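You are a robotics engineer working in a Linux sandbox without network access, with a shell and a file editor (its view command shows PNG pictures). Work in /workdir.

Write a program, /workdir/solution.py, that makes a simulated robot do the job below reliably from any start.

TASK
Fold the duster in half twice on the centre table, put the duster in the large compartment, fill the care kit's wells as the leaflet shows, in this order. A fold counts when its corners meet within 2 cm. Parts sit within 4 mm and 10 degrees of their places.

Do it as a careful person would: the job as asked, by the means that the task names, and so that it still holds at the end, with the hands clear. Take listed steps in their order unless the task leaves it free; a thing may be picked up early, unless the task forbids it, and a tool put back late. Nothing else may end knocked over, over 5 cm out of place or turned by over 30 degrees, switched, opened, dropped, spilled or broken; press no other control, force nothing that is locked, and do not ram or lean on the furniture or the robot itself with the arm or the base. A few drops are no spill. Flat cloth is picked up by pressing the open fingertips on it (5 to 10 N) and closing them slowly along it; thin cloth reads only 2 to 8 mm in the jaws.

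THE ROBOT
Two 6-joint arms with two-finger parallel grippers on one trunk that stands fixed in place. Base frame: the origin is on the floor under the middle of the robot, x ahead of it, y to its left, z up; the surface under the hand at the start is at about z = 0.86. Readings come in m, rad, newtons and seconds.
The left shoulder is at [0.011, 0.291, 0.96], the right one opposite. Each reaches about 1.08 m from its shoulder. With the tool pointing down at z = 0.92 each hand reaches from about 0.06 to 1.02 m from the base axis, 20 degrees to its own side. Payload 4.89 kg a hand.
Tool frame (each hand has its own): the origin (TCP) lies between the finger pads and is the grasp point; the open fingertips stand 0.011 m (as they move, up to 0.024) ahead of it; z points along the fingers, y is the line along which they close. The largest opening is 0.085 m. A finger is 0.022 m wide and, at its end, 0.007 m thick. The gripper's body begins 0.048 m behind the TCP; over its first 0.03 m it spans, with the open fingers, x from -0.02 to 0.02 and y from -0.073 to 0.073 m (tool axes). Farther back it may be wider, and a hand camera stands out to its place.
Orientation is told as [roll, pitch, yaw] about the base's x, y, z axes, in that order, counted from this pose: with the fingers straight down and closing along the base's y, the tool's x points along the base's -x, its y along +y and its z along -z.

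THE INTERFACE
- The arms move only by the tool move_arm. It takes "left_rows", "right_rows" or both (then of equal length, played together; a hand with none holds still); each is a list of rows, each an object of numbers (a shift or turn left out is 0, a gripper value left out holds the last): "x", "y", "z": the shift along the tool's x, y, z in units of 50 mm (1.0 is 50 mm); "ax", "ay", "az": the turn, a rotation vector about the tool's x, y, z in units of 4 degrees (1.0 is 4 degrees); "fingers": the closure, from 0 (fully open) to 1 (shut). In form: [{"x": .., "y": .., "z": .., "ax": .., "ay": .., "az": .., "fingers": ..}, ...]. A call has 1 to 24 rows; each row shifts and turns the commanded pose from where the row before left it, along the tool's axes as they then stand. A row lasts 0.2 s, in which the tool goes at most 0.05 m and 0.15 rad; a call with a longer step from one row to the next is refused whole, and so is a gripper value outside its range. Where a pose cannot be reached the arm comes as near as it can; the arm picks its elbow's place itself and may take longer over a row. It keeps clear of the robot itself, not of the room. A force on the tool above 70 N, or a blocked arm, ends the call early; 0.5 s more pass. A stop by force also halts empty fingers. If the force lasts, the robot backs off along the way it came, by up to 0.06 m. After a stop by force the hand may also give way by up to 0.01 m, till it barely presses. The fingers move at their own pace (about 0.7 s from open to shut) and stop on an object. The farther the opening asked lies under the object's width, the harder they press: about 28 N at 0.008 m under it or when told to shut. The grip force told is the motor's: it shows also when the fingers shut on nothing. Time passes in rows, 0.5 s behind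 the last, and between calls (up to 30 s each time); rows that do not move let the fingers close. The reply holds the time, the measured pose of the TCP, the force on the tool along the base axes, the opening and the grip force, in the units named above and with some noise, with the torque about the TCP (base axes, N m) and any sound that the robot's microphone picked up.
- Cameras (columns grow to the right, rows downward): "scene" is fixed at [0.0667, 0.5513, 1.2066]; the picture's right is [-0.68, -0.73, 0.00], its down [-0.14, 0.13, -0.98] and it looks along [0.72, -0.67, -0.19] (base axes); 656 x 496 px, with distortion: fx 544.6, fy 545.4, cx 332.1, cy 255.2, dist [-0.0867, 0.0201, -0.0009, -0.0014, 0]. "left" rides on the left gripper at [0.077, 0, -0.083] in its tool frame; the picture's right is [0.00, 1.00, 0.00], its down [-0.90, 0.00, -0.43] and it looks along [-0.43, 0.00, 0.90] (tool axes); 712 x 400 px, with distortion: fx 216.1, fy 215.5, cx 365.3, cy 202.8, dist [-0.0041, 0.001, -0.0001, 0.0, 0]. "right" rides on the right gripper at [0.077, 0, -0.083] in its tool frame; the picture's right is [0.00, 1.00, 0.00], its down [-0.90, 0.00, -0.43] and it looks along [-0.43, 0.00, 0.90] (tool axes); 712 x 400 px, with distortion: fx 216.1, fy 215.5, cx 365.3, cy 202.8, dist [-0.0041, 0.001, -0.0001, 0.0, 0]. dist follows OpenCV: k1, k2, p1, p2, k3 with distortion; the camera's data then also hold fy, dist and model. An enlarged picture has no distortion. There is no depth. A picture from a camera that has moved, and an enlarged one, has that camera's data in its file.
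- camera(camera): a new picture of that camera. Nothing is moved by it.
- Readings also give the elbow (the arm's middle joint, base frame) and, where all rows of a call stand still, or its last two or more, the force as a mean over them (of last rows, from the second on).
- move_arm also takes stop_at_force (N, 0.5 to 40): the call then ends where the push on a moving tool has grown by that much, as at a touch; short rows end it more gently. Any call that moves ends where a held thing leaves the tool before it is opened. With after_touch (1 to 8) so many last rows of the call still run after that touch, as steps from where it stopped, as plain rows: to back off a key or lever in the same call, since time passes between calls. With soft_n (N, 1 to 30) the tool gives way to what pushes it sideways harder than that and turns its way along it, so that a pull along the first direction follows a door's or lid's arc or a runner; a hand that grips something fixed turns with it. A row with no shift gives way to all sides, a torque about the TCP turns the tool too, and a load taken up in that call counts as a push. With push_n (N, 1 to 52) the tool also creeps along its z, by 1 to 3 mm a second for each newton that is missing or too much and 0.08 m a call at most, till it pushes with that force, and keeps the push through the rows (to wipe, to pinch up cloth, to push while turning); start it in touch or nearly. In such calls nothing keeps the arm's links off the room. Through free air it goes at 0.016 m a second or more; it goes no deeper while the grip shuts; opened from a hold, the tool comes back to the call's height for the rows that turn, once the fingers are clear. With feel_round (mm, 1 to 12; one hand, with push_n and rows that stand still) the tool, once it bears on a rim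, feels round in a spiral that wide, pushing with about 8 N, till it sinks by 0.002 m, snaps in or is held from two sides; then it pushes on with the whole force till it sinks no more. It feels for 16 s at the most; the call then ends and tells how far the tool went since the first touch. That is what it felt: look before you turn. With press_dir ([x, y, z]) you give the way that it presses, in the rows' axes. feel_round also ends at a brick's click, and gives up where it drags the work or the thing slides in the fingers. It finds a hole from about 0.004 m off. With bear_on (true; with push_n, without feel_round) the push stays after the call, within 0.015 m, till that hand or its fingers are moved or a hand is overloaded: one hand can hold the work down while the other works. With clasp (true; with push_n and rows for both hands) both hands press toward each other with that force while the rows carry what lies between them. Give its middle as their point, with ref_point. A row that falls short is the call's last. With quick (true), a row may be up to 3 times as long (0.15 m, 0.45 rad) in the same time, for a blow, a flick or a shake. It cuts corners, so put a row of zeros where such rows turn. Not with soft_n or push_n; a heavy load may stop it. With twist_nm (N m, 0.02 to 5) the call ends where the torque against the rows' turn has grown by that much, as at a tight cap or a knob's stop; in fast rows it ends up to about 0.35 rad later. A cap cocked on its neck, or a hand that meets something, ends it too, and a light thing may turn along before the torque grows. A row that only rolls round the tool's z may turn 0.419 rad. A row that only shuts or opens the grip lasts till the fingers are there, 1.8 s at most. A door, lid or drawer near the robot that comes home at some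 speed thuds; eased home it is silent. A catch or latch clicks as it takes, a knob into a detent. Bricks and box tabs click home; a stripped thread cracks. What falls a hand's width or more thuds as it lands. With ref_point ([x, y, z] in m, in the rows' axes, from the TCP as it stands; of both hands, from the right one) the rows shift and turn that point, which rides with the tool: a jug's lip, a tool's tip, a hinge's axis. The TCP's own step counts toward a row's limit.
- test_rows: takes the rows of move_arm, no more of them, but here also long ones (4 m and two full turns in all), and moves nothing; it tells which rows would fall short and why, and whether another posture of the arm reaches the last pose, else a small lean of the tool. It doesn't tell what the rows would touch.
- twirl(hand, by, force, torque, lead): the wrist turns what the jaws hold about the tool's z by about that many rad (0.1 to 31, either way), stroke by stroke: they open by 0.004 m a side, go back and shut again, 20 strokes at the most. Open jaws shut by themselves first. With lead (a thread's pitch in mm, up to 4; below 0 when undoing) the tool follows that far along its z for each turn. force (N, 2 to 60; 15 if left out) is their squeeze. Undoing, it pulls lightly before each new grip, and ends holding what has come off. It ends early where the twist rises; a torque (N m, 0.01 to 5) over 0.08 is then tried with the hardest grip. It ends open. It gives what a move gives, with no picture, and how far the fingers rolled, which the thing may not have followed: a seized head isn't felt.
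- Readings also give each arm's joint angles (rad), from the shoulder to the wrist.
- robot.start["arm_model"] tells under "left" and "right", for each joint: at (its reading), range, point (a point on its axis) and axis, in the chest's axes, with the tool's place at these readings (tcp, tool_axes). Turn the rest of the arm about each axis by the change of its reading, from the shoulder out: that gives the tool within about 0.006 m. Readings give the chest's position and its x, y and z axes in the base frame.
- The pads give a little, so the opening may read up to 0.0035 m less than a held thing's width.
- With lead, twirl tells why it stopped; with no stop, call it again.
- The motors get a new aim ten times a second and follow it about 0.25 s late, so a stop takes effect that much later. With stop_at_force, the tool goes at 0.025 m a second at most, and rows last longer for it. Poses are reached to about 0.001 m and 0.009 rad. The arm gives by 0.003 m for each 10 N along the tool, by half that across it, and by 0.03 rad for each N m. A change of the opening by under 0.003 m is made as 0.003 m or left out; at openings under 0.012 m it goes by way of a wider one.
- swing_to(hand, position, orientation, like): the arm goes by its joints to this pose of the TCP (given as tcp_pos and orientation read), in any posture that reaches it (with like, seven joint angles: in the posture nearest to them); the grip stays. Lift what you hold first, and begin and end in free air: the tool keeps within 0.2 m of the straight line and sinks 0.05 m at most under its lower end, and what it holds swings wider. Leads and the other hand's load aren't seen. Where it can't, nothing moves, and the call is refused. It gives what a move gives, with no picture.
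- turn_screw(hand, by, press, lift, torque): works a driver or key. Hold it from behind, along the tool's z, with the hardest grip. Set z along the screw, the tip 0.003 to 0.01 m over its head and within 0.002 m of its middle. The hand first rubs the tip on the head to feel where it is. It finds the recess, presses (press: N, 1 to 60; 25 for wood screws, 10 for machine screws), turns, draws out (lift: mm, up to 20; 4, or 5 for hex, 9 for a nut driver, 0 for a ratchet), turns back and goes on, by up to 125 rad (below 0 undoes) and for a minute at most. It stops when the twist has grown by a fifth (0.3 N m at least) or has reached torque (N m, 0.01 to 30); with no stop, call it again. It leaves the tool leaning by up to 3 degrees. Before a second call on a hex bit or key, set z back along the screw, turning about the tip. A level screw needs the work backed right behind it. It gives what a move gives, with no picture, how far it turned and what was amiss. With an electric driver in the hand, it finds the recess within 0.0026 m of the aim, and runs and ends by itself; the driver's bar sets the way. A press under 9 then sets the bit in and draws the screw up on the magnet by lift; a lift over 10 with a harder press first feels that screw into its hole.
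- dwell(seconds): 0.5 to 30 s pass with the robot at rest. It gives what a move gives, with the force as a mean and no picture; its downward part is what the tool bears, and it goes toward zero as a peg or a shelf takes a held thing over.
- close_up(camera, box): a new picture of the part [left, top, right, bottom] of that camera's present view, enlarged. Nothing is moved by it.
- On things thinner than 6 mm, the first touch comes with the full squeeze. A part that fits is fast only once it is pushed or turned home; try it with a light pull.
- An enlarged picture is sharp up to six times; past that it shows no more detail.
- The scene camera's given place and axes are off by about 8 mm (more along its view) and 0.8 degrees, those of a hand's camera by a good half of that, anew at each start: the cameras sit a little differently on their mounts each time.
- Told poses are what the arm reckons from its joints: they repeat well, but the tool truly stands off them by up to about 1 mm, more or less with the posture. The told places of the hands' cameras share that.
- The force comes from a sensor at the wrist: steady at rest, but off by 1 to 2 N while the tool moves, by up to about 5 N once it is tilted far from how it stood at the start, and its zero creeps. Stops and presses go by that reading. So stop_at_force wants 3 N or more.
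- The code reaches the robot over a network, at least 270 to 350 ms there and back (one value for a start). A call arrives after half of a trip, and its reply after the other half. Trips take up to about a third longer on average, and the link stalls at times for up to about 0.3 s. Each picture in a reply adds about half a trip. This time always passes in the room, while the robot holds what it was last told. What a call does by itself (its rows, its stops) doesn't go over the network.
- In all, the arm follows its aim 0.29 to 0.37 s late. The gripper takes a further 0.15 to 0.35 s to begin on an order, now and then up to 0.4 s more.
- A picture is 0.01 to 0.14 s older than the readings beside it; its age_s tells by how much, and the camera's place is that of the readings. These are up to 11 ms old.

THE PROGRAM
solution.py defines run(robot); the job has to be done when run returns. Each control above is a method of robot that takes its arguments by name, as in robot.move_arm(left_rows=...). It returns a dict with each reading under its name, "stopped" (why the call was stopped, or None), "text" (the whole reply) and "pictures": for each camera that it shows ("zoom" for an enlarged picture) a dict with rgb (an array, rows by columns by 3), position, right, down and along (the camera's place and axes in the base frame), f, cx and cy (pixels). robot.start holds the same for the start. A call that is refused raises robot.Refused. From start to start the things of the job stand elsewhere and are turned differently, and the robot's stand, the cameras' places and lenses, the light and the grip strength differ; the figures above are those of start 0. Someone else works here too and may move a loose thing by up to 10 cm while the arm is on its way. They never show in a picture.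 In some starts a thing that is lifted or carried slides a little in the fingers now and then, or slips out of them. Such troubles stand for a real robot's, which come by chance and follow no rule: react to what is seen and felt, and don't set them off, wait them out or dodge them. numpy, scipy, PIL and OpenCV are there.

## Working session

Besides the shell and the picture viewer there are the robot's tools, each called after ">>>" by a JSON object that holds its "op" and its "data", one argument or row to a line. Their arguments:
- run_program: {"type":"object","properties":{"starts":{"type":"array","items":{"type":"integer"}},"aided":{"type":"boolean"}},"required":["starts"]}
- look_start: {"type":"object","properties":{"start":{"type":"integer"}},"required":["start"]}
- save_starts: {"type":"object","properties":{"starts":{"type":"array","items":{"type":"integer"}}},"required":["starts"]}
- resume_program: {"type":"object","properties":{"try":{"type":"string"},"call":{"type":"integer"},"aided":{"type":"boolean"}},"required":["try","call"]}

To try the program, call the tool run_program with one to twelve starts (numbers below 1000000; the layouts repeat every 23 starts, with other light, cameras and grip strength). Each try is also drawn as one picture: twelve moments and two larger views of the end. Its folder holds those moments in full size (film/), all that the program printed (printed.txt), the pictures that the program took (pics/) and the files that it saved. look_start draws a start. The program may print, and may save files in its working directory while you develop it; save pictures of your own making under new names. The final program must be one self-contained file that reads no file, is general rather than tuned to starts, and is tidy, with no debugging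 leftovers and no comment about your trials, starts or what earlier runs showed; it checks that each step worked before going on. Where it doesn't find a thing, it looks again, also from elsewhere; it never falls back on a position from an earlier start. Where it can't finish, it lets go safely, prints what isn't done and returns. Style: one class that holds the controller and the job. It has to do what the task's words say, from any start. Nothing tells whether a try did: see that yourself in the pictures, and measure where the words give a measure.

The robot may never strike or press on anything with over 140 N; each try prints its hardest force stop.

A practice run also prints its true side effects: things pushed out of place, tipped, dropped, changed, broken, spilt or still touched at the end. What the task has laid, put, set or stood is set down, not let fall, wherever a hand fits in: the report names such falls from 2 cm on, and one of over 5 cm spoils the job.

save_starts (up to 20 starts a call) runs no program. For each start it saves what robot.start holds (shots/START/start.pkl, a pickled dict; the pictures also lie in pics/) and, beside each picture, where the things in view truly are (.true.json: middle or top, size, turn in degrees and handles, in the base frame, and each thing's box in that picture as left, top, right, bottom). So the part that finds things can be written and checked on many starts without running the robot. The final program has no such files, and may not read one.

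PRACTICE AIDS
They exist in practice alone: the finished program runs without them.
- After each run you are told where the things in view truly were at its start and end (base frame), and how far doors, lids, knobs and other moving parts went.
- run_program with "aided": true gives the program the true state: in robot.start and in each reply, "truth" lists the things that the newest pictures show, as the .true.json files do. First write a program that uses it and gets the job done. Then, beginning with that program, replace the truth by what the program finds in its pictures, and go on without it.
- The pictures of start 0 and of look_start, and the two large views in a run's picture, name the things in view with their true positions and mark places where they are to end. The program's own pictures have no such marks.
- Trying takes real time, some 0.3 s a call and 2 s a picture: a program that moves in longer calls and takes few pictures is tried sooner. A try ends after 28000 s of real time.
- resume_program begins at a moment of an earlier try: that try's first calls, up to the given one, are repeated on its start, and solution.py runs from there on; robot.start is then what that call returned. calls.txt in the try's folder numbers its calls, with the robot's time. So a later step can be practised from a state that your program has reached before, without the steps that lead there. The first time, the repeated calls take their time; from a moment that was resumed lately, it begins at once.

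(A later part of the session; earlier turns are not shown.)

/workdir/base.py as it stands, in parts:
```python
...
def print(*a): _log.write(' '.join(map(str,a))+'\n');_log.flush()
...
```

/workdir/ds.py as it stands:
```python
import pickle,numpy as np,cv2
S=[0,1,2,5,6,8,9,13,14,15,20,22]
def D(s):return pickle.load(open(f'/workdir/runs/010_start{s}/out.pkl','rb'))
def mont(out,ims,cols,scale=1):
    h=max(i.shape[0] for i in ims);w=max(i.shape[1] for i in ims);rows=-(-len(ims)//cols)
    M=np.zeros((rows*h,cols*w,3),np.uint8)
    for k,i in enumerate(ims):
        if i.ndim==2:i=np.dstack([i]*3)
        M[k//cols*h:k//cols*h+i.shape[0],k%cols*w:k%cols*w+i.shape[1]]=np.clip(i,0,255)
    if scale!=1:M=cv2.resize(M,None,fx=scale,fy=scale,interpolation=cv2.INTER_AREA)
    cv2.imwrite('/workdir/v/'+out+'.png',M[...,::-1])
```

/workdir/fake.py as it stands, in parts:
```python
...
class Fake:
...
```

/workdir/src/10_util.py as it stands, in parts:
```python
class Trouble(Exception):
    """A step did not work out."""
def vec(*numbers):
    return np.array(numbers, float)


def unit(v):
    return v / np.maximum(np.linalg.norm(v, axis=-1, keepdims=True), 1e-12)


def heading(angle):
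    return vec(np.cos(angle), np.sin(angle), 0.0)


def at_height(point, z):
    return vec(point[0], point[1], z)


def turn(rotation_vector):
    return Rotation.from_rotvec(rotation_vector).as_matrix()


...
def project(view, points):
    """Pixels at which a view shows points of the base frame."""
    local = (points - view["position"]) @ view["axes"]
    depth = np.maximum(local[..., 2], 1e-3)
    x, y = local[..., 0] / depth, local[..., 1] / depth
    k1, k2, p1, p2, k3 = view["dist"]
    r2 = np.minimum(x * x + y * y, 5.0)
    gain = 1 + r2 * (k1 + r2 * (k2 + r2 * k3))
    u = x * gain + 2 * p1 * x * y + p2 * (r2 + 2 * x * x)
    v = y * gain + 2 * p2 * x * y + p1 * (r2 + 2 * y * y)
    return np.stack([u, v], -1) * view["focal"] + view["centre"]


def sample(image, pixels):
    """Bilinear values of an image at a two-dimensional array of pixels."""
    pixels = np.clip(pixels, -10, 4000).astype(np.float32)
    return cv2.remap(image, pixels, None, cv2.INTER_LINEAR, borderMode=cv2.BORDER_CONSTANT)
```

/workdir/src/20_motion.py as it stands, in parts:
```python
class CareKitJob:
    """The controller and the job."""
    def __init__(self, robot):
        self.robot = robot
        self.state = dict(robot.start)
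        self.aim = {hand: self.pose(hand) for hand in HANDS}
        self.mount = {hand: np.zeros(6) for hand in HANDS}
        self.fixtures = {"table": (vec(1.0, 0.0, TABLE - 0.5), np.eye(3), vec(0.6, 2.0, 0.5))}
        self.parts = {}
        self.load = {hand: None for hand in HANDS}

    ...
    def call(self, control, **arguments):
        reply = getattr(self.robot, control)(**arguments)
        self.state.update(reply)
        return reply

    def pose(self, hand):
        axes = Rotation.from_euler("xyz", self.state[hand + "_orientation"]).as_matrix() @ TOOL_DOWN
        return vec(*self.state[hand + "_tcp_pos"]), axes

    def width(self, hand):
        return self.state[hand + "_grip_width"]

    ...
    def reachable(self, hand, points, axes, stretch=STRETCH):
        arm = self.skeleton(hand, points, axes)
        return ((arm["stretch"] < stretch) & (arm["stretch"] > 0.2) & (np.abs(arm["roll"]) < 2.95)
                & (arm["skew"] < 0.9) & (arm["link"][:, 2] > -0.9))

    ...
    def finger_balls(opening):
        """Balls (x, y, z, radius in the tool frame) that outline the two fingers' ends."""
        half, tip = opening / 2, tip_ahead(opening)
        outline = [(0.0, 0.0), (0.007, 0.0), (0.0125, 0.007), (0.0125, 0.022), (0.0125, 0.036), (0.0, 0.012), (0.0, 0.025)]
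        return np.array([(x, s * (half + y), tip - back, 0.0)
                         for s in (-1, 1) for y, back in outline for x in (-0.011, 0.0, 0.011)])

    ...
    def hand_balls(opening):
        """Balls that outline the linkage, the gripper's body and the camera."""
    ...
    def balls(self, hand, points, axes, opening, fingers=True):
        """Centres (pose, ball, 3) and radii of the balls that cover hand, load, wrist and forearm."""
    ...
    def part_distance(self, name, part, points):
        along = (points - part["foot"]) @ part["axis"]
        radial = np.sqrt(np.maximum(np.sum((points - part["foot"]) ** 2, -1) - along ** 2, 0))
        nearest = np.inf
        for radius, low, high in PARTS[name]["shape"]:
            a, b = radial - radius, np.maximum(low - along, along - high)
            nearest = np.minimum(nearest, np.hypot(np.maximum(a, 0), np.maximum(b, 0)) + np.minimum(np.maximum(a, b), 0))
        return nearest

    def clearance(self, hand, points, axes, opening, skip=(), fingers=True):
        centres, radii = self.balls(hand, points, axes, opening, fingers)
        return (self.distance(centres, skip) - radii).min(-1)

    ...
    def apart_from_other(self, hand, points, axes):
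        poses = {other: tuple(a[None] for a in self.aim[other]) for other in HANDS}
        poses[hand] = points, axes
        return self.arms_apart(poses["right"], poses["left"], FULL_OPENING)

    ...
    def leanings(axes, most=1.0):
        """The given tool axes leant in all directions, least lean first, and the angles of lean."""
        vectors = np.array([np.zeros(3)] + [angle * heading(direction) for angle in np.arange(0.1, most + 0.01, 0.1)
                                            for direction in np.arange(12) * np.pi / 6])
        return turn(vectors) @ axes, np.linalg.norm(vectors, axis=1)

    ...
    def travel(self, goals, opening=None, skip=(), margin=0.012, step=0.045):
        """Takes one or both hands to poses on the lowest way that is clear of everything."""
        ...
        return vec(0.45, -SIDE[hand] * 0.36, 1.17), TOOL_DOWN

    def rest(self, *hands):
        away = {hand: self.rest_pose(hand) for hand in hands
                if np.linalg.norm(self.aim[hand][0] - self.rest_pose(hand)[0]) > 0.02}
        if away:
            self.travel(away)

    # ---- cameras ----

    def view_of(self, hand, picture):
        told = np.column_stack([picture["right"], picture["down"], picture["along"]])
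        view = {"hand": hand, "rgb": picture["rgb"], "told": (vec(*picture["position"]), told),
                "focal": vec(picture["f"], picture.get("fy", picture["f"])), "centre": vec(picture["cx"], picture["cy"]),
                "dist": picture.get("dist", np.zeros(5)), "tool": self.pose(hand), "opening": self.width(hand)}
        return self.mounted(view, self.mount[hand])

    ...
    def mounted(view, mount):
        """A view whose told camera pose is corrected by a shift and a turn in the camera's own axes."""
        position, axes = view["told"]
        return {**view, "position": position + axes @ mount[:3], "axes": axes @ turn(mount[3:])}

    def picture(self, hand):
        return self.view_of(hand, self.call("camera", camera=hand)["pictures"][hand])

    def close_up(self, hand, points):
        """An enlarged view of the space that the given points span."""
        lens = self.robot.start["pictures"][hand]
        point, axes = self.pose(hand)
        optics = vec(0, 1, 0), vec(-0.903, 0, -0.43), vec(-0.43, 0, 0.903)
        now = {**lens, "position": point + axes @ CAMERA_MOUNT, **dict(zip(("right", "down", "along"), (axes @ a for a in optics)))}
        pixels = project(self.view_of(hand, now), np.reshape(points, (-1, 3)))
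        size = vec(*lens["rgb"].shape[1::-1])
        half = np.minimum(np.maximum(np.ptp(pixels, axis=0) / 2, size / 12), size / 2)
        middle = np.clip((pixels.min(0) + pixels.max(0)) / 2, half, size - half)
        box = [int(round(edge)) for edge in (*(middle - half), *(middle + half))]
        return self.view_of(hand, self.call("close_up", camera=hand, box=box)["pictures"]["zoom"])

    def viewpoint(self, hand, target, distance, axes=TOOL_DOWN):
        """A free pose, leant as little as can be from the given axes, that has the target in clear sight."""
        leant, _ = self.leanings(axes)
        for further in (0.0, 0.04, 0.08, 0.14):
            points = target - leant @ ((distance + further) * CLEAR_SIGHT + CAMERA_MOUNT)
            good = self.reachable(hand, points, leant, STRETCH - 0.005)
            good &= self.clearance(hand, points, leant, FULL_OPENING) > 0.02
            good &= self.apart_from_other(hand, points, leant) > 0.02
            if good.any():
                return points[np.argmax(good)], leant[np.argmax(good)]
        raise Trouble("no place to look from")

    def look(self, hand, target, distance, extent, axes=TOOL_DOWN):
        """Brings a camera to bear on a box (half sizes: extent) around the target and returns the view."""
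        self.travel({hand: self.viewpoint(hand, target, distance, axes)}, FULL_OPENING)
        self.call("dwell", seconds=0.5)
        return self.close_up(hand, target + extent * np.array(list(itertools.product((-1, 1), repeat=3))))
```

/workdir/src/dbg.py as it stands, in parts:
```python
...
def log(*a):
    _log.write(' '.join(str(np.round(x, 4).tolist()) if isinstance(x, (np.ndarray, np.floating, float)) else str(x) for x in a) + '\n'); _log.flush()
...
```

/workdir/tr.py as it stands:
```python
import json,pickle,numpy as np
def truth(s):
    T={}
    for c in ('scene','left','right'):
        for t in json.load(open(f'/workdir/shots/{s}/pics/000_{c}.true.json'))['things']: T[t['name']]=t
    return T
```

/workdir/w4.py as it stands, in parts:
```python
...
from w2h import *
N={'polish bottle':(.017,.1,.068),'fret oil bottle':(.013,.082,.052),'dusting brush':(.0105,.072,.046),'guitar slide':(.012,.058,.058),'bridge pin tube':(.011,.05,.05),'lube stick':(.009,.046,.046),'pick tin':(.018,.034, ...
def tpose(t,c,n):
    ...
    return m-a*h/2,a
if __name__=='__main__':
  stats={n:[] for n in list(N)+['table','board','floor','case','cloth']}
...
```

```bash
cd /workdir; cat > src/00_head.py <<'E'
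"""Fold the duster twice, stow it in the care kit and fill the kit's wells."""
import itertools

import cv2
import numpy as np
from scipy import ndimage
from scipy.optimize import least_squares
from scipy.spatial.transform import Rotation

HANDS = ("right", "left")
UP = np.array([0.0, 0.0, 1.0])
TOOL_DOWN = np.diag([-1.0, 1.0, -1.0])
CORNERS = np.array(list(itertools.product((-1.0, 1.0), repeat=3)))

# Arms and grippers (m).
SIDE = {"right": 1.0, "left": -1.0}
SHOULDER = {"right": np.array([0.06, -0.42, 0.96]), "left": np.array([0.06, 0.42, 0.96])}
UPPER_ARM, FOREARM, WRIST_ASIDE, WRIST_LINK, WRIST_TO_TCP = 0.425, 0.392, 0.134, 0.1, 0.242
STRETCH = 0.803
FULL_OPENING = 0.085
CAMERA_MOUNT = np.array([0.077, 0.0, -0.083])
CAMERA_AXES = np.array([[0.0, -0.903, -0.43], [1.0, 0.0, 0.0], [0.0, -0.43, 0.903]])
CLEAR_SIGHT = np.array([-0.15, 0.0, 0.989])

# Heights (m), and rectangles (near, far, right, left) measured from the middle of the case.
TABLE, BOARD, CASE_FLOOR, PLATE, RIM = 0.86, 0.87, 0.875, 0.89, 0.896
BOARD_AREA = (-0.182, 0.114, -0.222, 0.222)
CASE_AREA = (-0.105, 0.105, -0.165, 0.165)
PLATE_AREA = (-0.1, 0.1, -0.16, -0.048)
COMPARTMENT_AREA = (-0.1, 0.1, -0.042, 0.16)

# The leaflet's parts in its order: the well's place in the case, the cylinders (radius, from, to, colour)
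# that make up the part, and whether a lid's seam marks its top.
PARTS = {
    "fret oil": {"well": (0.072, -0.132), "seam": False,
                 "shape": [(0.013, 0.0, 0.054, "yellow"), (0.0083, 0.064, 0.082, "black")]},
    "polish": {"well": (0.072, -0.076), "seam": False,
               "shape": [(0.017, 0.0, 0.07, "blue"), (0.009, 0.08, 0.1, "black")]},
    "slide": {"well": (0.024, -0.132), "seam": False, "shape": [(0.012, 0.0, 0.058, "brass")]},
    "brush": {"well": (0.024, -0.076), "seam": False,
              "shape": [(0.0105, 0.0, 0.046, "green"), (0.0117, 0.046, 0.071, "black")]},
    "lube stick": {"well": (-0.024, -0.132), "seam": True, "shape": [(0.009, 0.0, 0.046, "black")]},
    "pin tube": {"well": (-0.024, -0.076), "seam": True, "shape": [(0.011, 0.0, 0.05, "purple")]},
    "wax pot": {"well": (-0.072, -0.132), "seam": True, "shape": [(0.015, 0.0, 0.036, "white")]},
    "pick tin": {"well": (-0.072, -0.076), "seam": True, "shape": [(0.018, 0.0, 0.034, "red")]},
}
WELL_PLAY = 0.0008
SEAM = 0.8

# Ranges of hue (degrees), saturation and brightness, with the grey board as white; the most telling colours first.
COLOURS = {
    "blue": ((200, 245), (0.3, 2), (0.1, 9)),
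    "purple": ((255, 305), (0.22, 2), (0.1, 9)),
    "red": ((-15, 12), (0.42, 2), (0.2, 9)),
    "green": ((85, 165), (0.18, 2), (0.1, 9)),
    "yellow": ((41, 66), (0.5, 2), (0.4, 9)),
    "brass": ((24, 54), (0.56, 2), (-1, 9)),
    "black": ((-99, 999), (-1, 0.42), (-1, 0.62)),
    "white": ((-99, 999), (-1, 0.22), (0.8, 9)),
}

E
python3 - <<'E'
p='/workdir/src/10_util.py';s=open(p).read()
s+='''

def inside(points, area, margin=0.0):
    near, far, right, left = area
    return ((points[..., 0] > near - margin) & (points[..., 0] < far + margin)
            & (points[..., 1] > right - margin) & (points[..., 1] < left + margin))


def grid(area, step, z):
    near, far, right, left = area
    x, y = np.meshgrid(np.arange(near, far, step), np.arange(right, left, step), indexing="ij")
    return np.stack([x, y, np.full_like(x, z)], -1)


def pixels_per_metre(view, point):
    return view["focal"][0] / np.maximum((point - view["position"]) @ view["axes"][:, 2], 0.03)


def likeness(view, colour):
    """How well each pixel fits a colour, from 0 to 1."""
    if colour not in view["likeness"]:
        fit = 1.0
        for channel, (low, high), softness in zip(cv2.split(view["hsv"]), COLOURS[colour], (8, 0.12, 0.25)):
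            fit = fit * np.clip(0.5 + np.minimum(channel - low, high - channel) / softness, 0, 1)
        view["likeness"][colour] = fit.astype(np.float32)
    return view["likeness"][colour]


def outline(view, foot, axis, cylinder, count=8):
    """For arrays of cylinders: points on the outline, their pixels, outward normals and shares of its length."""
    radius, low, high = cylinder[:3]
    eye = view["position"] - foot
    along = np.sum(eye * axis, -1, keepdims=True)
    near = unit(eye - along * axis + 1e-9)
    grazing = np.arccos(np.minimum(radius / np.maximum(np.sum(eye * near, -1, keepdims=True), 1e-9), 1))
    arc, line = np.linspace(-1, 1, 2 * count, endpoint=False), np.linspace(0, 1, count, endpoint=False)
    angle = np.concatenate([np.where(along > high, np.pi + arc * (np.pi - grazing), -arc * grazing), 0 * line - grazing,
                            np.where(along < low, np.pi - arc * (np.pi - grazing), arc * grazing), 0 * line + grazing], -1)
    height = np.concatenate([0 * arc + high, high + line * (low - high), 0 * arc + low, low + line * (high - low)])
    points = (foot[:, None] + height[:, None] * axis[:, None] + radius * np.cos(angle)[..., None] * near[:, None]
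              + radius * np.sin(angle)[..., None] * np.cross(axis, near)[:, None])
    pixels = project(view, points)
    tangent = np.roll(pixels[:, ::2], -1, 1) - pixels[:, ::2]
    points, pixels = points[:, 1::2], pixels[:, 1::2]
    normal = tangent[..., ::-1] * vec(1, -1)
    normal *= np.sign(np.sum(normal * (pixels - pixels.mean(1, keepdims=True)), (1, 2)))[:, None, None]
    length = np.linalg.norm(normal, axis=-1) * ((grazing > 0) | (angle[:, 1::2] != 0))
    return points, pixels, unit(normal), length / np.maximum(length.sum(1, keepdims=True), 1e-9)


def nearest_edges(image, pixels, normals, reach, rising=False):
    """The strongest edge along each normal, near ones preferred: its pixel and its steepness."""
    steps = np.arange(-np.ceil(reach) - 1, np.ceil(reach) + 1.1, 0.5)
    profiles = sample(image, pixels[:, None] + steps[:, None] * normals[:, None]).reshape(len(pixels), len(steps), -1)
    slope = 2 * np.gradient(profiles, axis=1)
    slope = slope.mean(-1) if rising else np.linalg.norm(slope, axis=-1)
    peak = (slope[:, 1:-1] >= slope[:, :-2]) & (slope[:, 1:-1] > slope[:, 2:])
    best = 1 + np.argmax(peak * slope[:, 1:-1] / (1 + (steps[1:-1] / reach) ** 2), 1)
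    before, at, after = (slope[np.arange(len(best)), best + k] for k in (-1, 0, 1))
    offset = steps[best] + np.clip(0.25 * (before - after) / np.minimum(before - 2 * at + after, -1e-9), -0.5, 0.5)
    return pixels + offset[:, None] * normals, at * peak.any(1) * (np.abs(offset) <= reach)
'''
open(p,'w').write(s)
p='/workdir/src/20_motion.py';s=open(p).read()
i=s.index('    # ---- cameras ----');s=s[:i]
s=s.replace('''        self.parts = {}
''','''        self.white = {hand: None for hand in HANDS}
        self.case = None
        self.parts = {}
''').replace('for radius, low, high in PARTS[name]["shape"]:','for radius, low, high, _ in PARTS[name]["shape"]:')
open(p,'w').write(s)
E
cat > src/30_camera.py <<'E'
    # ---- cameras ----

    def view_of(self, hand, picture):
        told = np.column_stack([picture["right"], picture["down"], picture["along"]])
        view = {"hand": hand, "rgb": picture["rgb"], "told": (vec(*picture["position"]), told),
                "focal": vec(picture["f"], picture.get("fy", picture["f"])), "centre": vec(picture["cx"], picture["cy"]),
                "dist": picture.get("dist", np.zeros(5)), "tool": self.pose(hand), "opening": self.width(hand)}
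        return self.developed(view)

    @staticmethod
    def mounted(view, mount):
        """A view whose told camera pose is corrected by a shift and a turn in the camera's own axes."""
        position, axes = view["told"]
        return {**view, "position": position + axes @ mount[:3], "axes": axes @ turn(mount[3:])}

    def developed(self, view):
        """Adds the corrected pose, balanced colours and the mask of what the fingers leave free."""
        view = self.mounted(view, self.mount[view["hand"]])
        white = self.white[view["hand"]]
        colours = cv2.GaussianBlur((view["rgb"] / (170.0 if white is None else white)).astype(np.float32), (0, 0), 0.8)
        hsv = cv2.cvtColor(colours, cv2.COLOR_RGB2HSV)
        hsv[..., 0] = (hsv[..., 0] + 30) % 360 - 30
        free = np.ones(colours.shape[:2], np.float32)
        point, axes = view["tool"]
        tips, links = self.finger_balls(view["opening"]), self.hand_balls(view["opening"])[:16]
        cloud = np.vstack([(balls[:, None, :3] + (balls[:, None, 3:] + 0.002) * CORNERS).reshape(-1, 3) for balls in (tips, links)])
        for side in (-1, 1):
            self.blank(free, view, point + cloud[side * cloud[:, 1] > 0] @ axes.T)
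        return {**view, "colours": colours, "tones": np.log(colours + 0.25), "hsv": hsv, "free": free, "likeness": {}}

    @staticmethod
    def blank(mask, view, cloud):
        cv2.fillConvexPoly(mask, cv2.convexHull(np.clip(project(view, cloud), -5000, 5000).astype(np.int32)), 0)

    def picture(self, hand):
        return self.view_of(hand, self.call("camera", camera=hand)["pictures"][hand])

    def close_up(self, hand, points):
        """An enlarged view of the space that the given points span."""
        lens = self.robot.start["pictures"][hand]
        point, axes = self.pose(hand)
        now = self.mounted({"told": (point + axes @ CAMERA_MOUNT, axes @ CAMERA_AXES), "focal": lens["f"],
                            "centre": vec(lens["cx"], lens["cy"]), "dist": np.zeros(5)}, self.mount[hand])
        pixels = project(now, np.reshape(points, (-1, 3)))
        size = vec(*lens["rgb"].shape[1::-1])
        half = np.minimum(np.maximum(np.ptp(pixels, axis=0) / 2, size / 12), size / 2)
        middle = np.clip((pixels.min(0) + pixels.max(0)) / 2, half, size - half)
        box = [int(round(edge)) for edge in (*(middle - half), *(middle + half))]
        return self.view_of(hand, self.call("close_up", camera=hand, box=box)["pictures"]["zoom"])

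    def viewpoint(self, hand, target, distance, axes=TOOL_DOWN):
        """A free pose, leant as little as can be from the given axes, that has the target in clear sight."""
        leant, _ = self.leanings(axes)
        for further in (0.0, 0.04, 0.08, 0.14):
            points = target - leant @ ((distance + further) * CLEAR_SIGHT + CAMERA_MOUNT)
            good = self.reachable(hand, points, leant, STRETCH - 0.005)
            good &= self.clearance(hand, points, leant, FULL_OPENING) > 0.02
            good &= self.apart_from_other(hand, points, leant) > 0.02
            if good.any():
                return points[np.argmax(good)], leant[np.argmax(good)]
        raise Trouble("no place to look from")

    def look(self, hand, target, distance, extent, axes=TOOL_DOWN):
        """Brings a camera to bear on a box (half sizes: extent) around the target and returns the view."""
        self.travel({hand: self.viewpoint(hand, target, distance, axes)}, FULL_OPENING)
        self.call("dwell", seconds=0.5)
        return self.close_up(hand, target + extent * CORNERS)

    # ---- finding the case ----

    def placed(self, points, case=None):
        """Base-frame places of points given from the middle of the case."""
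        x, y, angle = self.case if case is None else case
        return vec(x, y, 0) + points @ turn(angle * UP).T

    def in_case_frame(self, points):
        return (points - at_height(self.case, 0)) @ turn(self.case[2] * UP)

    def well(self, name):
        return self.placed(vec(*PARTS[name]["well"], CASE_FLOOR))

    def spot_case(self, view):
        """The case's place and turn at which its pattern of wells fits a wide view best, and how well it fits."""
        step, area = 0.002, (0.45, 1.2, -0.8, 0.4)
        plan = sample(view["tones"][..., 1], project(view, grid(area, step, PLATE)))
        cells = grid((-0.11, 0.111, -0.11, 0.111), step, 0)
        middle = vec(0, (PLATE_AREA[2] + PLATE_AREA[3]) / 2, 0)
        best = -1.0, None
        for angle in np.radians(np.arange(-40, 41, 4)):
            local = middle + cells @ turn(angle * UP)
            plate = inside(local, PLATE_AREA, -0.002)
            light = np.all([np.linalg.norm(local[..., :2] - part["well"], axis=-1) > part["shape"][0][0] + WELL_PLAY
                            for part in PARTS.values()], 0)
            pattern = ((light - light[plate].mean()) * plate).astype(np.float32)
            weight = (plate / plate.sum()).astype(np.float32)
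            spread = cv2.matchTemplate(plan ** 2, weight, cv2.TM_CCORR) - cv2.matchTemplate(plan, weight, cv2.TM_CCORR) ** 2
            fit = cv2.matchTemplate(plan, pattern, cv2.TM_CCORR) / (plate.sum() * pattern[plate].std() * np.sqrt(spread + 0.003))
            row, column = np.unravel_index(np.argmax(fit), fit.shape)
            if fit[row, column] > best[0]:
                place = vec(area[0] + 0.11 + row * step, area[2] + 0.11 + column * step, 0) - turn(angle * UP) @ middle
                best = fit[row, column], vec(place[0], place[1], angle)
        return best

    def fit_wells(self, views, case, mount=None, reaches=(0.005, 0.002, 0.001), hold_case=False):
        """Fits the case, and a camera's mount if one is given, to the rims of the wells; also tells the share that fits."""
        ring = np.array([heading(angle) for angle in np.arange(24) * np.pi / 12])
        rims = np.vstack([vec(*part["well"], PLATE) + (part["shape"][0][0] + WELL_PLAY) * ring for part in PARTS.values()])
        outward = np.tile(ring, (len(PARTS), 1))
        guess = np.concatenate([case, [] if mount is None else mount])
        doubt = vec(*[1e-5 if hold_case else 0.1] * 3, *[0.015] * 3, *[0.025] * 3)[:len(guess)]

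        def shown(view, values, points):
            return project(view if mount is None else self.mounted(view, values[3:]), self.placed(points, values[:3]))

        def misses(values):
            return np.concatenate([np.sum((shown(view, values, rims[good]) - edges[good]) * normals[good], -1)
                                   for view, edges, normals, good in seen] + [(values - guess) / doubt])

        values, masks = guess, [self.unhidden(view) for view in views]
        for reach in reaches:
            seen, count = [], 0
            for view, mask in zip(views, masks):
                pixels = shown(view, values, rims)
                normals = unit(shown(view, values, rims + 1e-4 * np.cross(outward, UP)) - pixels)[:, ::-1] * vec(-1, 1)
                normals *= np.sign(np.sum(normals * (shown(view, values, rims + 1e-4 * outward) - pixels), -1))[:, None]
                span = max(2.0, reach * pixels_per_metre(view, self.placed(rims.mean(0), values[:3])))
                edges, steepness = nearest_edges(view["tones"][..., 1], pixels, normals, span, rising=True)
                visible = sample(mask, pixels[None])[0] > 0.99
                seen.append((view, edges, normals, visible & (steepness > 0.025)))
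                count += visible.sum()
            values = least_squares(misses, values, loss="cauchy", f_scale=0.7, x_scale=0.001).x
        return values, np.sum(np.abs(misses(values)[:-len(guess)]) < 1.0) / max(count, 20)

    def support(self, points):
        """The height of the surface under points."""
        local = self.in_case_frame(points)
        return np.select([inside(local, PLATE_AREA), inside(local, CASE_AREA), inside(local, BOARD_AREA)],
                         [PLATE, CASE_FLOOR, BOARD], TABLE)

    def balance(self, view):
        """Takes the grey board's colour in a view as that camera's white."""
        local = grid(BOARD_AREA, 0.004, BOARD)
        pixels = project(view, self.placed(local[inside(local, BOARD_AREA, -0.006) & ~inside(local, CASE_AREA, 0.012)]))[None]
        self.white[view["hand"]] = np.median(sample(view["rgb"], pixels)[sample(view["free"], pixels) > 0.99], 0)

    # ---- finding the parts ----

    @staticmethod
    def length(name):
        return PARTS[name]["shape"][-1][2]

    def middle(self, name):
        return self.parts[name]["foot"] + self.parts[name]["axis"] * self.length(name) / 2

    def unhidden(self, view, name=None):
        """The mask of the pixels that neither the fingers nor the parts (but for the named one) cover."""
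        mask = view["free"].copy()
        for other, part in self.parts.items():
            if other != name:
                self.blank(mask, view, np.vstack([
                    outline(view, part["foot"][None], part["axis"][None], (radius + 0.001, low - 0.001, high + 0.001))[0][0]
                    for radius, low, high, _ in PARTS[other]["shape"]]))
        return mask

    def evidence(self, name, views, masks, foot, axis, gap):
        """For arrays of poses: how well the visible outline shows the part's colour against another, and how much is visible."""
        total = seen = 0.0
        for view, mask in zip(views, masks):
            span = (gap * pixels_per_metre(view, foot + axis * self.length(name) / 2))[:, None, None]
            for cylinder, weight in zip(PARTS[name]["shape"], (1.0, 0.5)):
                _, pixels, normals, share = outline(view, foot, axis, cylinder)
                within, without = pixels - span * normals, pixels + span * normals
                step = np.linalg.norm(sample(view["tones"], within) - sample(view["tones"], without), axis=-1)
                share = weight * share * sample(mask, within)
                total += np.sum(share * sample(likeness(view, cylinder[3]), within) * step / (step + 0.08), -1)
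                seen += share.sum(-1)
        seen = seen / (1.0 if len(PARTS[name]["shape"]) == 1 else 1.5)
        return total / (1.0 if len(PARTS[name]["shape"]) == 1 else 1.5) / np.maximum(seen, 0.8), seen

    def fit_part(self, name, views, masks, foot, axis, reaches, firm=False):
        """Moves a part's pose till its outline lies on edges; firm keeps its lean and height. Also tells the share that fits."""
        half = self.length(name) / 2
        start, first = foot + half * axis, axis
        tipping = unit(np.cross(axis, UP)) if abs(axis[2]) < 0.99 else vec(1, 0, 0)
        pivots = np.array([tipping, np.cross(axis, tipping)])
        doubt = vec(0.02, 0.02, 1e-5 if firm else 0.004, 1e-4 if firm else 0.15, 1e-4 if firm and axis[2] > 0.9 else 0.15)

        def posed(values):
            turned = turn(values[3:] @ pivots)
            return start + values[:3], turned

        def misses(values):
            centre, turned = posed(values)
            return np.concatenate([weights * np.sum((project(view, centre + local @ turned.T) - edges) * normals, -1)
                                   for view, local, edges, normals, weights, _ in seen] + [values / doubt])

        values = np.zeros(5)
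        for reach in reaches:
            centre, turned = posed(values)
            foot, axis, seen = centre - half * turned @ first, turned @ first, []
            for (view, mask), cylinder in itertools.product(zip(views, masks), PARTS[name]["shape"]):
                points, pixels, normals, share = (a[0] for a in outline(view, foot[None], axis[None], cylinder, 16))
                scale = pixels_per_metre(view, centre)
                edges, steepness = nearest_edges(view["tones"], pixels, normals, max(1.5, reach * scale))
                share = share * (sample(mask, pixels[None])[0] > 0.99)
                tint = sample(likeness(view, cylinder[3]), (edges - 0.0012 * scale * normals)[None])[0]
                trust = np.clip(steepness / 0.02 - 0.5, 0, 1) * (0.3 + 0.7 * tint)
                seen.append((view, (points - centre) @ turned, edges, normals, np.sqrt(48 * share * trust), share))
            values = least_squares(misses, values, loss="cauchy", f_scale=max(0.6, 300 * reach), x_scale=vec(1, 1, 1, 30, 30) / 1000,
                                   max_nfev=12).x
        centre, turned = posed(values)
        fitting = sum(np.sum(weights ** 2 / 48 * (np.abs(np.sum((project(view, centre + local @ turned.T) - edges) * normals, -1))
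                                                  < max(1.0, 0.0006 * pixels_per_metre(view, centre))))
                      for view, local, edges, normals, weights, _ in seen)
        return centre - half * turned @ first, turned @ first, fitting / max(sum(entry[-1].sum() for entry in seen), 0.8)

    def rating(self, name, views, masks, foot, axis):
        """A pose fitted to the views from a rough one, with a mark from 0 to 1."""
        foot, axis, fitting = self.fit_part(name, views, masks, foot, axis, (0.004, 0.002, 0.001))
        shown = self.evidence(name, views, masks, foot[None], axis[None], 0.0012)[0][0]
        return {"foot": foot, "axis": axis, "mark": np.sqrt(shown * fitting)}

    def search(self, name, views, places):
        """The best pose of a part, standing, leaning or lying, with its middle near any of the given places."""
        radius, _, body, colour = PARTS[name]["shape"][0]
        half = self.length(name) / 2
        masks = [self.unhidden(view, name) for view in views]
        floor = places + (self.support(places) - places[:, 2])[:, None] * UP
        lures = []
        for view, mask in zip(views, masks):
            busy = np.linalg.norm(cv2.morphologyEx(view["tones"], cv2.MORPH_GRADIENT, np.ones((5, 5))), axis=-1)
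            lure = (likeness(view, colour) * mask * (0.15 + np.minimum(busy / 0.25, 1))).astype(np.float32)
            lures.append(cv2.GaussianBlur(lure, (0, 0), 0.8 * radius * view["focal"][0] / max(view["position"][2] - PLATE, 0.1)))
        sideways = [heading(angle) for angle in np.arange(0, np.pi * len(PARTS[name]["shape"]), np.pi / 10)]
        leaning = [turn(0.38 * heading(angle)) @ UP for angle in np.arange(4) * np.pi / 2] if half < radius else []
        found = []
        for axes, rise in (([UP] + leaning, half), (sideways, radius)):
            middles = floor + rise * UP
            lure = np.max([sample(image, project(view, middles)[:, None])[:, 0] for view, image in zip(views, lures)], 0)
            middles = middles[np.argsort(-lure)[:500]]
            axis = np.repeat(axes, len(middles), 0)
            foot = np.tile(middles, (len(axes), 1)) - axis * np.where(axis[:, 2:] > 0.5, half, body / 2)
            marks = self.evidence(name, views, masks, foot, axis, 0.0025)[0]
            for _ in range(3):
                best = np.argmax(marks)
                if marks[best] > 0.15:
                    found.append(self.rating(name, views, masks, foot[best], axis[best]))
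                marks[(np.linalg.norm(foot - foot[best], axis=1) < 0.012) & (axis @ axis[best] > 0.95)] = 0
        return max(found, key=lambda part: part["mark"], default={"mark": 0.0})

    def top_first(self, name, views, part):
        """Turns a lying part's pose end for end if its seam, or else its place beside the board, says so."""
        foot, axis, length = part["foot"], part["axis"], self.length(name)
        if len(PARTS[name]["shape"]) > 1:
            return part
        vote = 10 * axis[2] if abs(axis[2]) > 0.5 else 0.02 * np.sign(axis @ at_height(foot - self.placed(vec(0, 0, 0)), 0))
        for view in views if PARTS[name]["seam"] and abs(axis[2]) <= 0.5 else ():
            near = unit(np.cross(axis, np.cross(view["position"] - foot, axis)))
            band = PARTS[name]["shape"][0][0] * turn(np.linspace(-0.9, 0.9, 15)[:, None] * axis) @ near
            for sign, height in ((1, SEAM * length), (-1, (1 - SEAM) * length)):
                pixels = project(view, foot + (height + np.arange(-0.0035, 0.0036, 0.00025))[:, None, None] * axis + band)
                if sample(view["free"], pixels).min() > 0.99:
                    tones = sample(view["tones"], pixels)
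                    line = np.median(np.linalg.norm(2 * tones[5:-5] - tones[:-10] - tones[10:], axis=-1), 1)
                    vote += sign * line.max()
        return part if vote > 0 else {**part, "foot": foot + length * axis, "axis": -axis}

E
cat > t1.py <<'E'
import sys,time
exec(''.join(open('src/'+f+'.py').read() for f in('00_head','10_util','20_motion','30_camera')))
from ds import *
import fake
TN=dict(zip(PARTS,['fret oil bottle','polish bottle','guitar slide','dusting brush','lube stick','bridge pin tube','wax pot','pick tin']))
def tpose(t,c,n):
    m=vec(*t['centre']);h=CareKitJob.length(n)
    if t['tilt']<5:a=UP
    else:
        a=heading(np.radians(t['yaw']+90))
        rel=m-c;out=vec(0,1,0) if rel[1]>.17 else vec(0,-1,0) if (rel[1]<-.3 and abs(a[1])>.7) else vec(-1,0,0)
        if t['tilt']<60:a=np.cos(np.radians(t['tilt']))*UP+np.sin(np.radians(t['tilt']))*out
        else:a=a*np.sign(a@out)
    return m,a
def setup(s):
    d=D(s);j=CareKitJob(fake.Fake(s));v=j.developed(d['first']);q,case=j.spot_case(v)
    vals,f0=j.fit_wells([v],case)
    vals,f=j.fit_wells([j.developed(d['cal%d'%k]) for k in range(5)],vals,np.zeros(6),(0.007,0.003,0.001,0.001));j.case=vals[:3];j.mount['right']=vals[3:];j.balance(j.developed(v))
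    return d,j,(q,f0,f)
if __name__=='__main__':
  for s in (map(int,sys.argv[1:]) if len(sys.argv)>1 else S):
    t0=time.time();d,j,q=setup(s);o=[]
    V=[j.developed(d[k]) for k in('sv0','sv1','sv2')];places=j.placed(grid((-.25,0.0,-.36,.36),0.004,0).reshape(-1,3))
    for n in sorted(PARTS,key=lambda n:list(COLOURS).index(PARTS[n]['shape'][0][3])):
        p=j.search(n,V,places)
        if p['mark']==0:o.append(n[:4]+' NONE');continue
        j.parts[n]=p=j.top_first(n,V,p);m,a=tpose(d['T'][TN[n]],d['c'],n);e=np.linalg.norm(j.middle(n)-m)*1000;an=np.degrees(np.arccos(min(1,a@p['axis'])))
        o.append('%s %.2f %.0f/%.0f%s'%(n[:4],p['mark'],e,an,'!!' if e>4 or an>10 else ''))
    print(s,np.round(q,2),'%.0fs'%(time.time()-t0),' | '.join(o))
E
python3 t1.py
```

```text
0 [0.89 1.   1.  ] 5s poli 0.38 3/0 | pin  0.51 3/3 | pick 0.67 2/4 | brus 0.26 3/1 | fret 0.35 2/0 | slid 0.71 2/1 | lube 0.52 113/89!! | wax  0.89 3/1
1 [0.82 0.59 0.83] 5s poli 0.34 4/1 | pin  0.62 2/2 | pick 0.65 2/2 | brus 0.19 33/88!! | fret 0.52 10/6!! | slid 0.29 4/3 | lube 0.49 1/3 | wax  0.80 3/3
2 [0.87 1.   1.  ] 5s poli 0.47 2/0 | pin  0.66 2/2 | pick 0.64 10/1!! | brus 0.38 3/2 | fret 0.44 3/0 | slid 0.65 2/0 | lube 0.58 70/9!! | wax  0.74 4/3
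5 [0.89 0.99 0.91] 5s poli 0.42 2/1 | pin  0.71 2/1 | pick 0.66 2/3 | brus 0.38 3/1 | fret 0.38 3/0 | slid 0.33 3/2 | lube 0.74 3/1 | wax  0.88 2/2
6 [0.9  1.   0.97] 5s poli 0.47 1/5 | pin  0.76 1/1 | pick 0.67 1/1 | brus 0.34 3/2 | fret 0.40 1/1 | slid 0.46 2/4 | lube 0.56 1/1 | wax  0.79 2/0
8 [0.89 1.   0.99] 5s poli 0.43 3/3 | pin  0.54 2/2 | pick 0.52 7/5!! | brus 0.31 3/2 | fret 0.50 1/3 | slid 0.36 1/6 | lube 0.66 3/3 | wax  0.72 4/1!!
9 [0.87 1.   0.98] 5s poli 0.45 14/6!! | pin  0.56 5/1!! | pick 0.51 11/30!! | brus 0.26 5/2!! | fret 0.29 2/0 | slid 0.33 4/4!! | lube 0.45 3/1 | wax  0.82 3/2
13 [0.83 0.8  0.98] 5s poli 0.34 2/4 | pin  0.51 2/0 | pick 0.58 3/8 | brus 0.21 27/92!! | fret 0.29 3/0 | slid 0.43 437/3!! | lube 0.50 1/1 | wax  0.51 1/2
14 [0.89 0.97 0.95] 5s poli 0.49 3/0 | pin  0.59 3/1 | pick 0.56 1/1 | brus 0.26 2/4 | fret 0.43 5/3!! | slid 0.46 302/90!! | lube 0.64 2/2 | wax  0.56 2/1
15 [0.88 0.62 0.71] 4s poli 0.42 4/8 | pin  0.47 2/1 | pick 0.53 2/5 | brus 0.18 3/3 | fret 0.42 5/2!! | slid 0.42 364/91!! | lube 0.50 5/4!! | wax  0.91 1/3
20 [0.9 1.  1. ] 4s poli 0.58 2/0 | pin  0.77 2/1 | pick 0.67 1/1 | brus 0.22 60/90!! | fret 0.47 3/0 | slid 0.57 2/1 | lube 0.57 215/174!! | wax  0.78 3/1
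22 [0.89 1.   0.99] 5s poli 0.46 3/1 | pin  0.55 1/1 | pick 0.62 2/3 | brus 0.59 2/4 | fret 0.38 2/0 | slid 0.47 466/3!! | lube 0.59 1/1 | wax  0.48 3/2
```

```bash
cd /workdir; cat > t2.py <<'E'
from t1 import *
def draw(j,v,parts,k=2):
    im=cv2.resize(v['rgb'],None,fx=k,fy=k,interpolation=cv2.INTER_CUBIC)
    for n,p in parts.items():
        for cy in PARTS[n]['shape']:
            _,px,_,sh=outline(v,p['foot'][None],p['axis'][None],cy,16)
            for q,w in zip(px[0],sh[0]):
                if w>0:cv2.circle(im,tuple(int(round(x)) for x in((q+.5)*k-.5)),1,(0,255,255),-1)
    return im
if __name__=='__main__':
  ims=[]
  for s in map(int,sys.argv[1:]):
    d,j,q=setup(s)
    V=[j.developed(d[k]) for k in('sv0','sv1','sv2')];places=j.placed(grid((-.25,0.0,-.36,.36),0.004,0).reshape(-1,3))
    for n in sorted(PARTS,key=lambda n:list(COLOURS).index(PARTS[n]['shape'][0][3])):
        p=j.search(n,V,places)
        if p['mark']:j.parts[n]=j.top_first(n,V,p)
    ims+=[draw(j,v,j.parts) for v in V]
  mont('a',ims,3,0.45)
E
python3 t2.py 0 13 15 9
```

```text
(no output)
```

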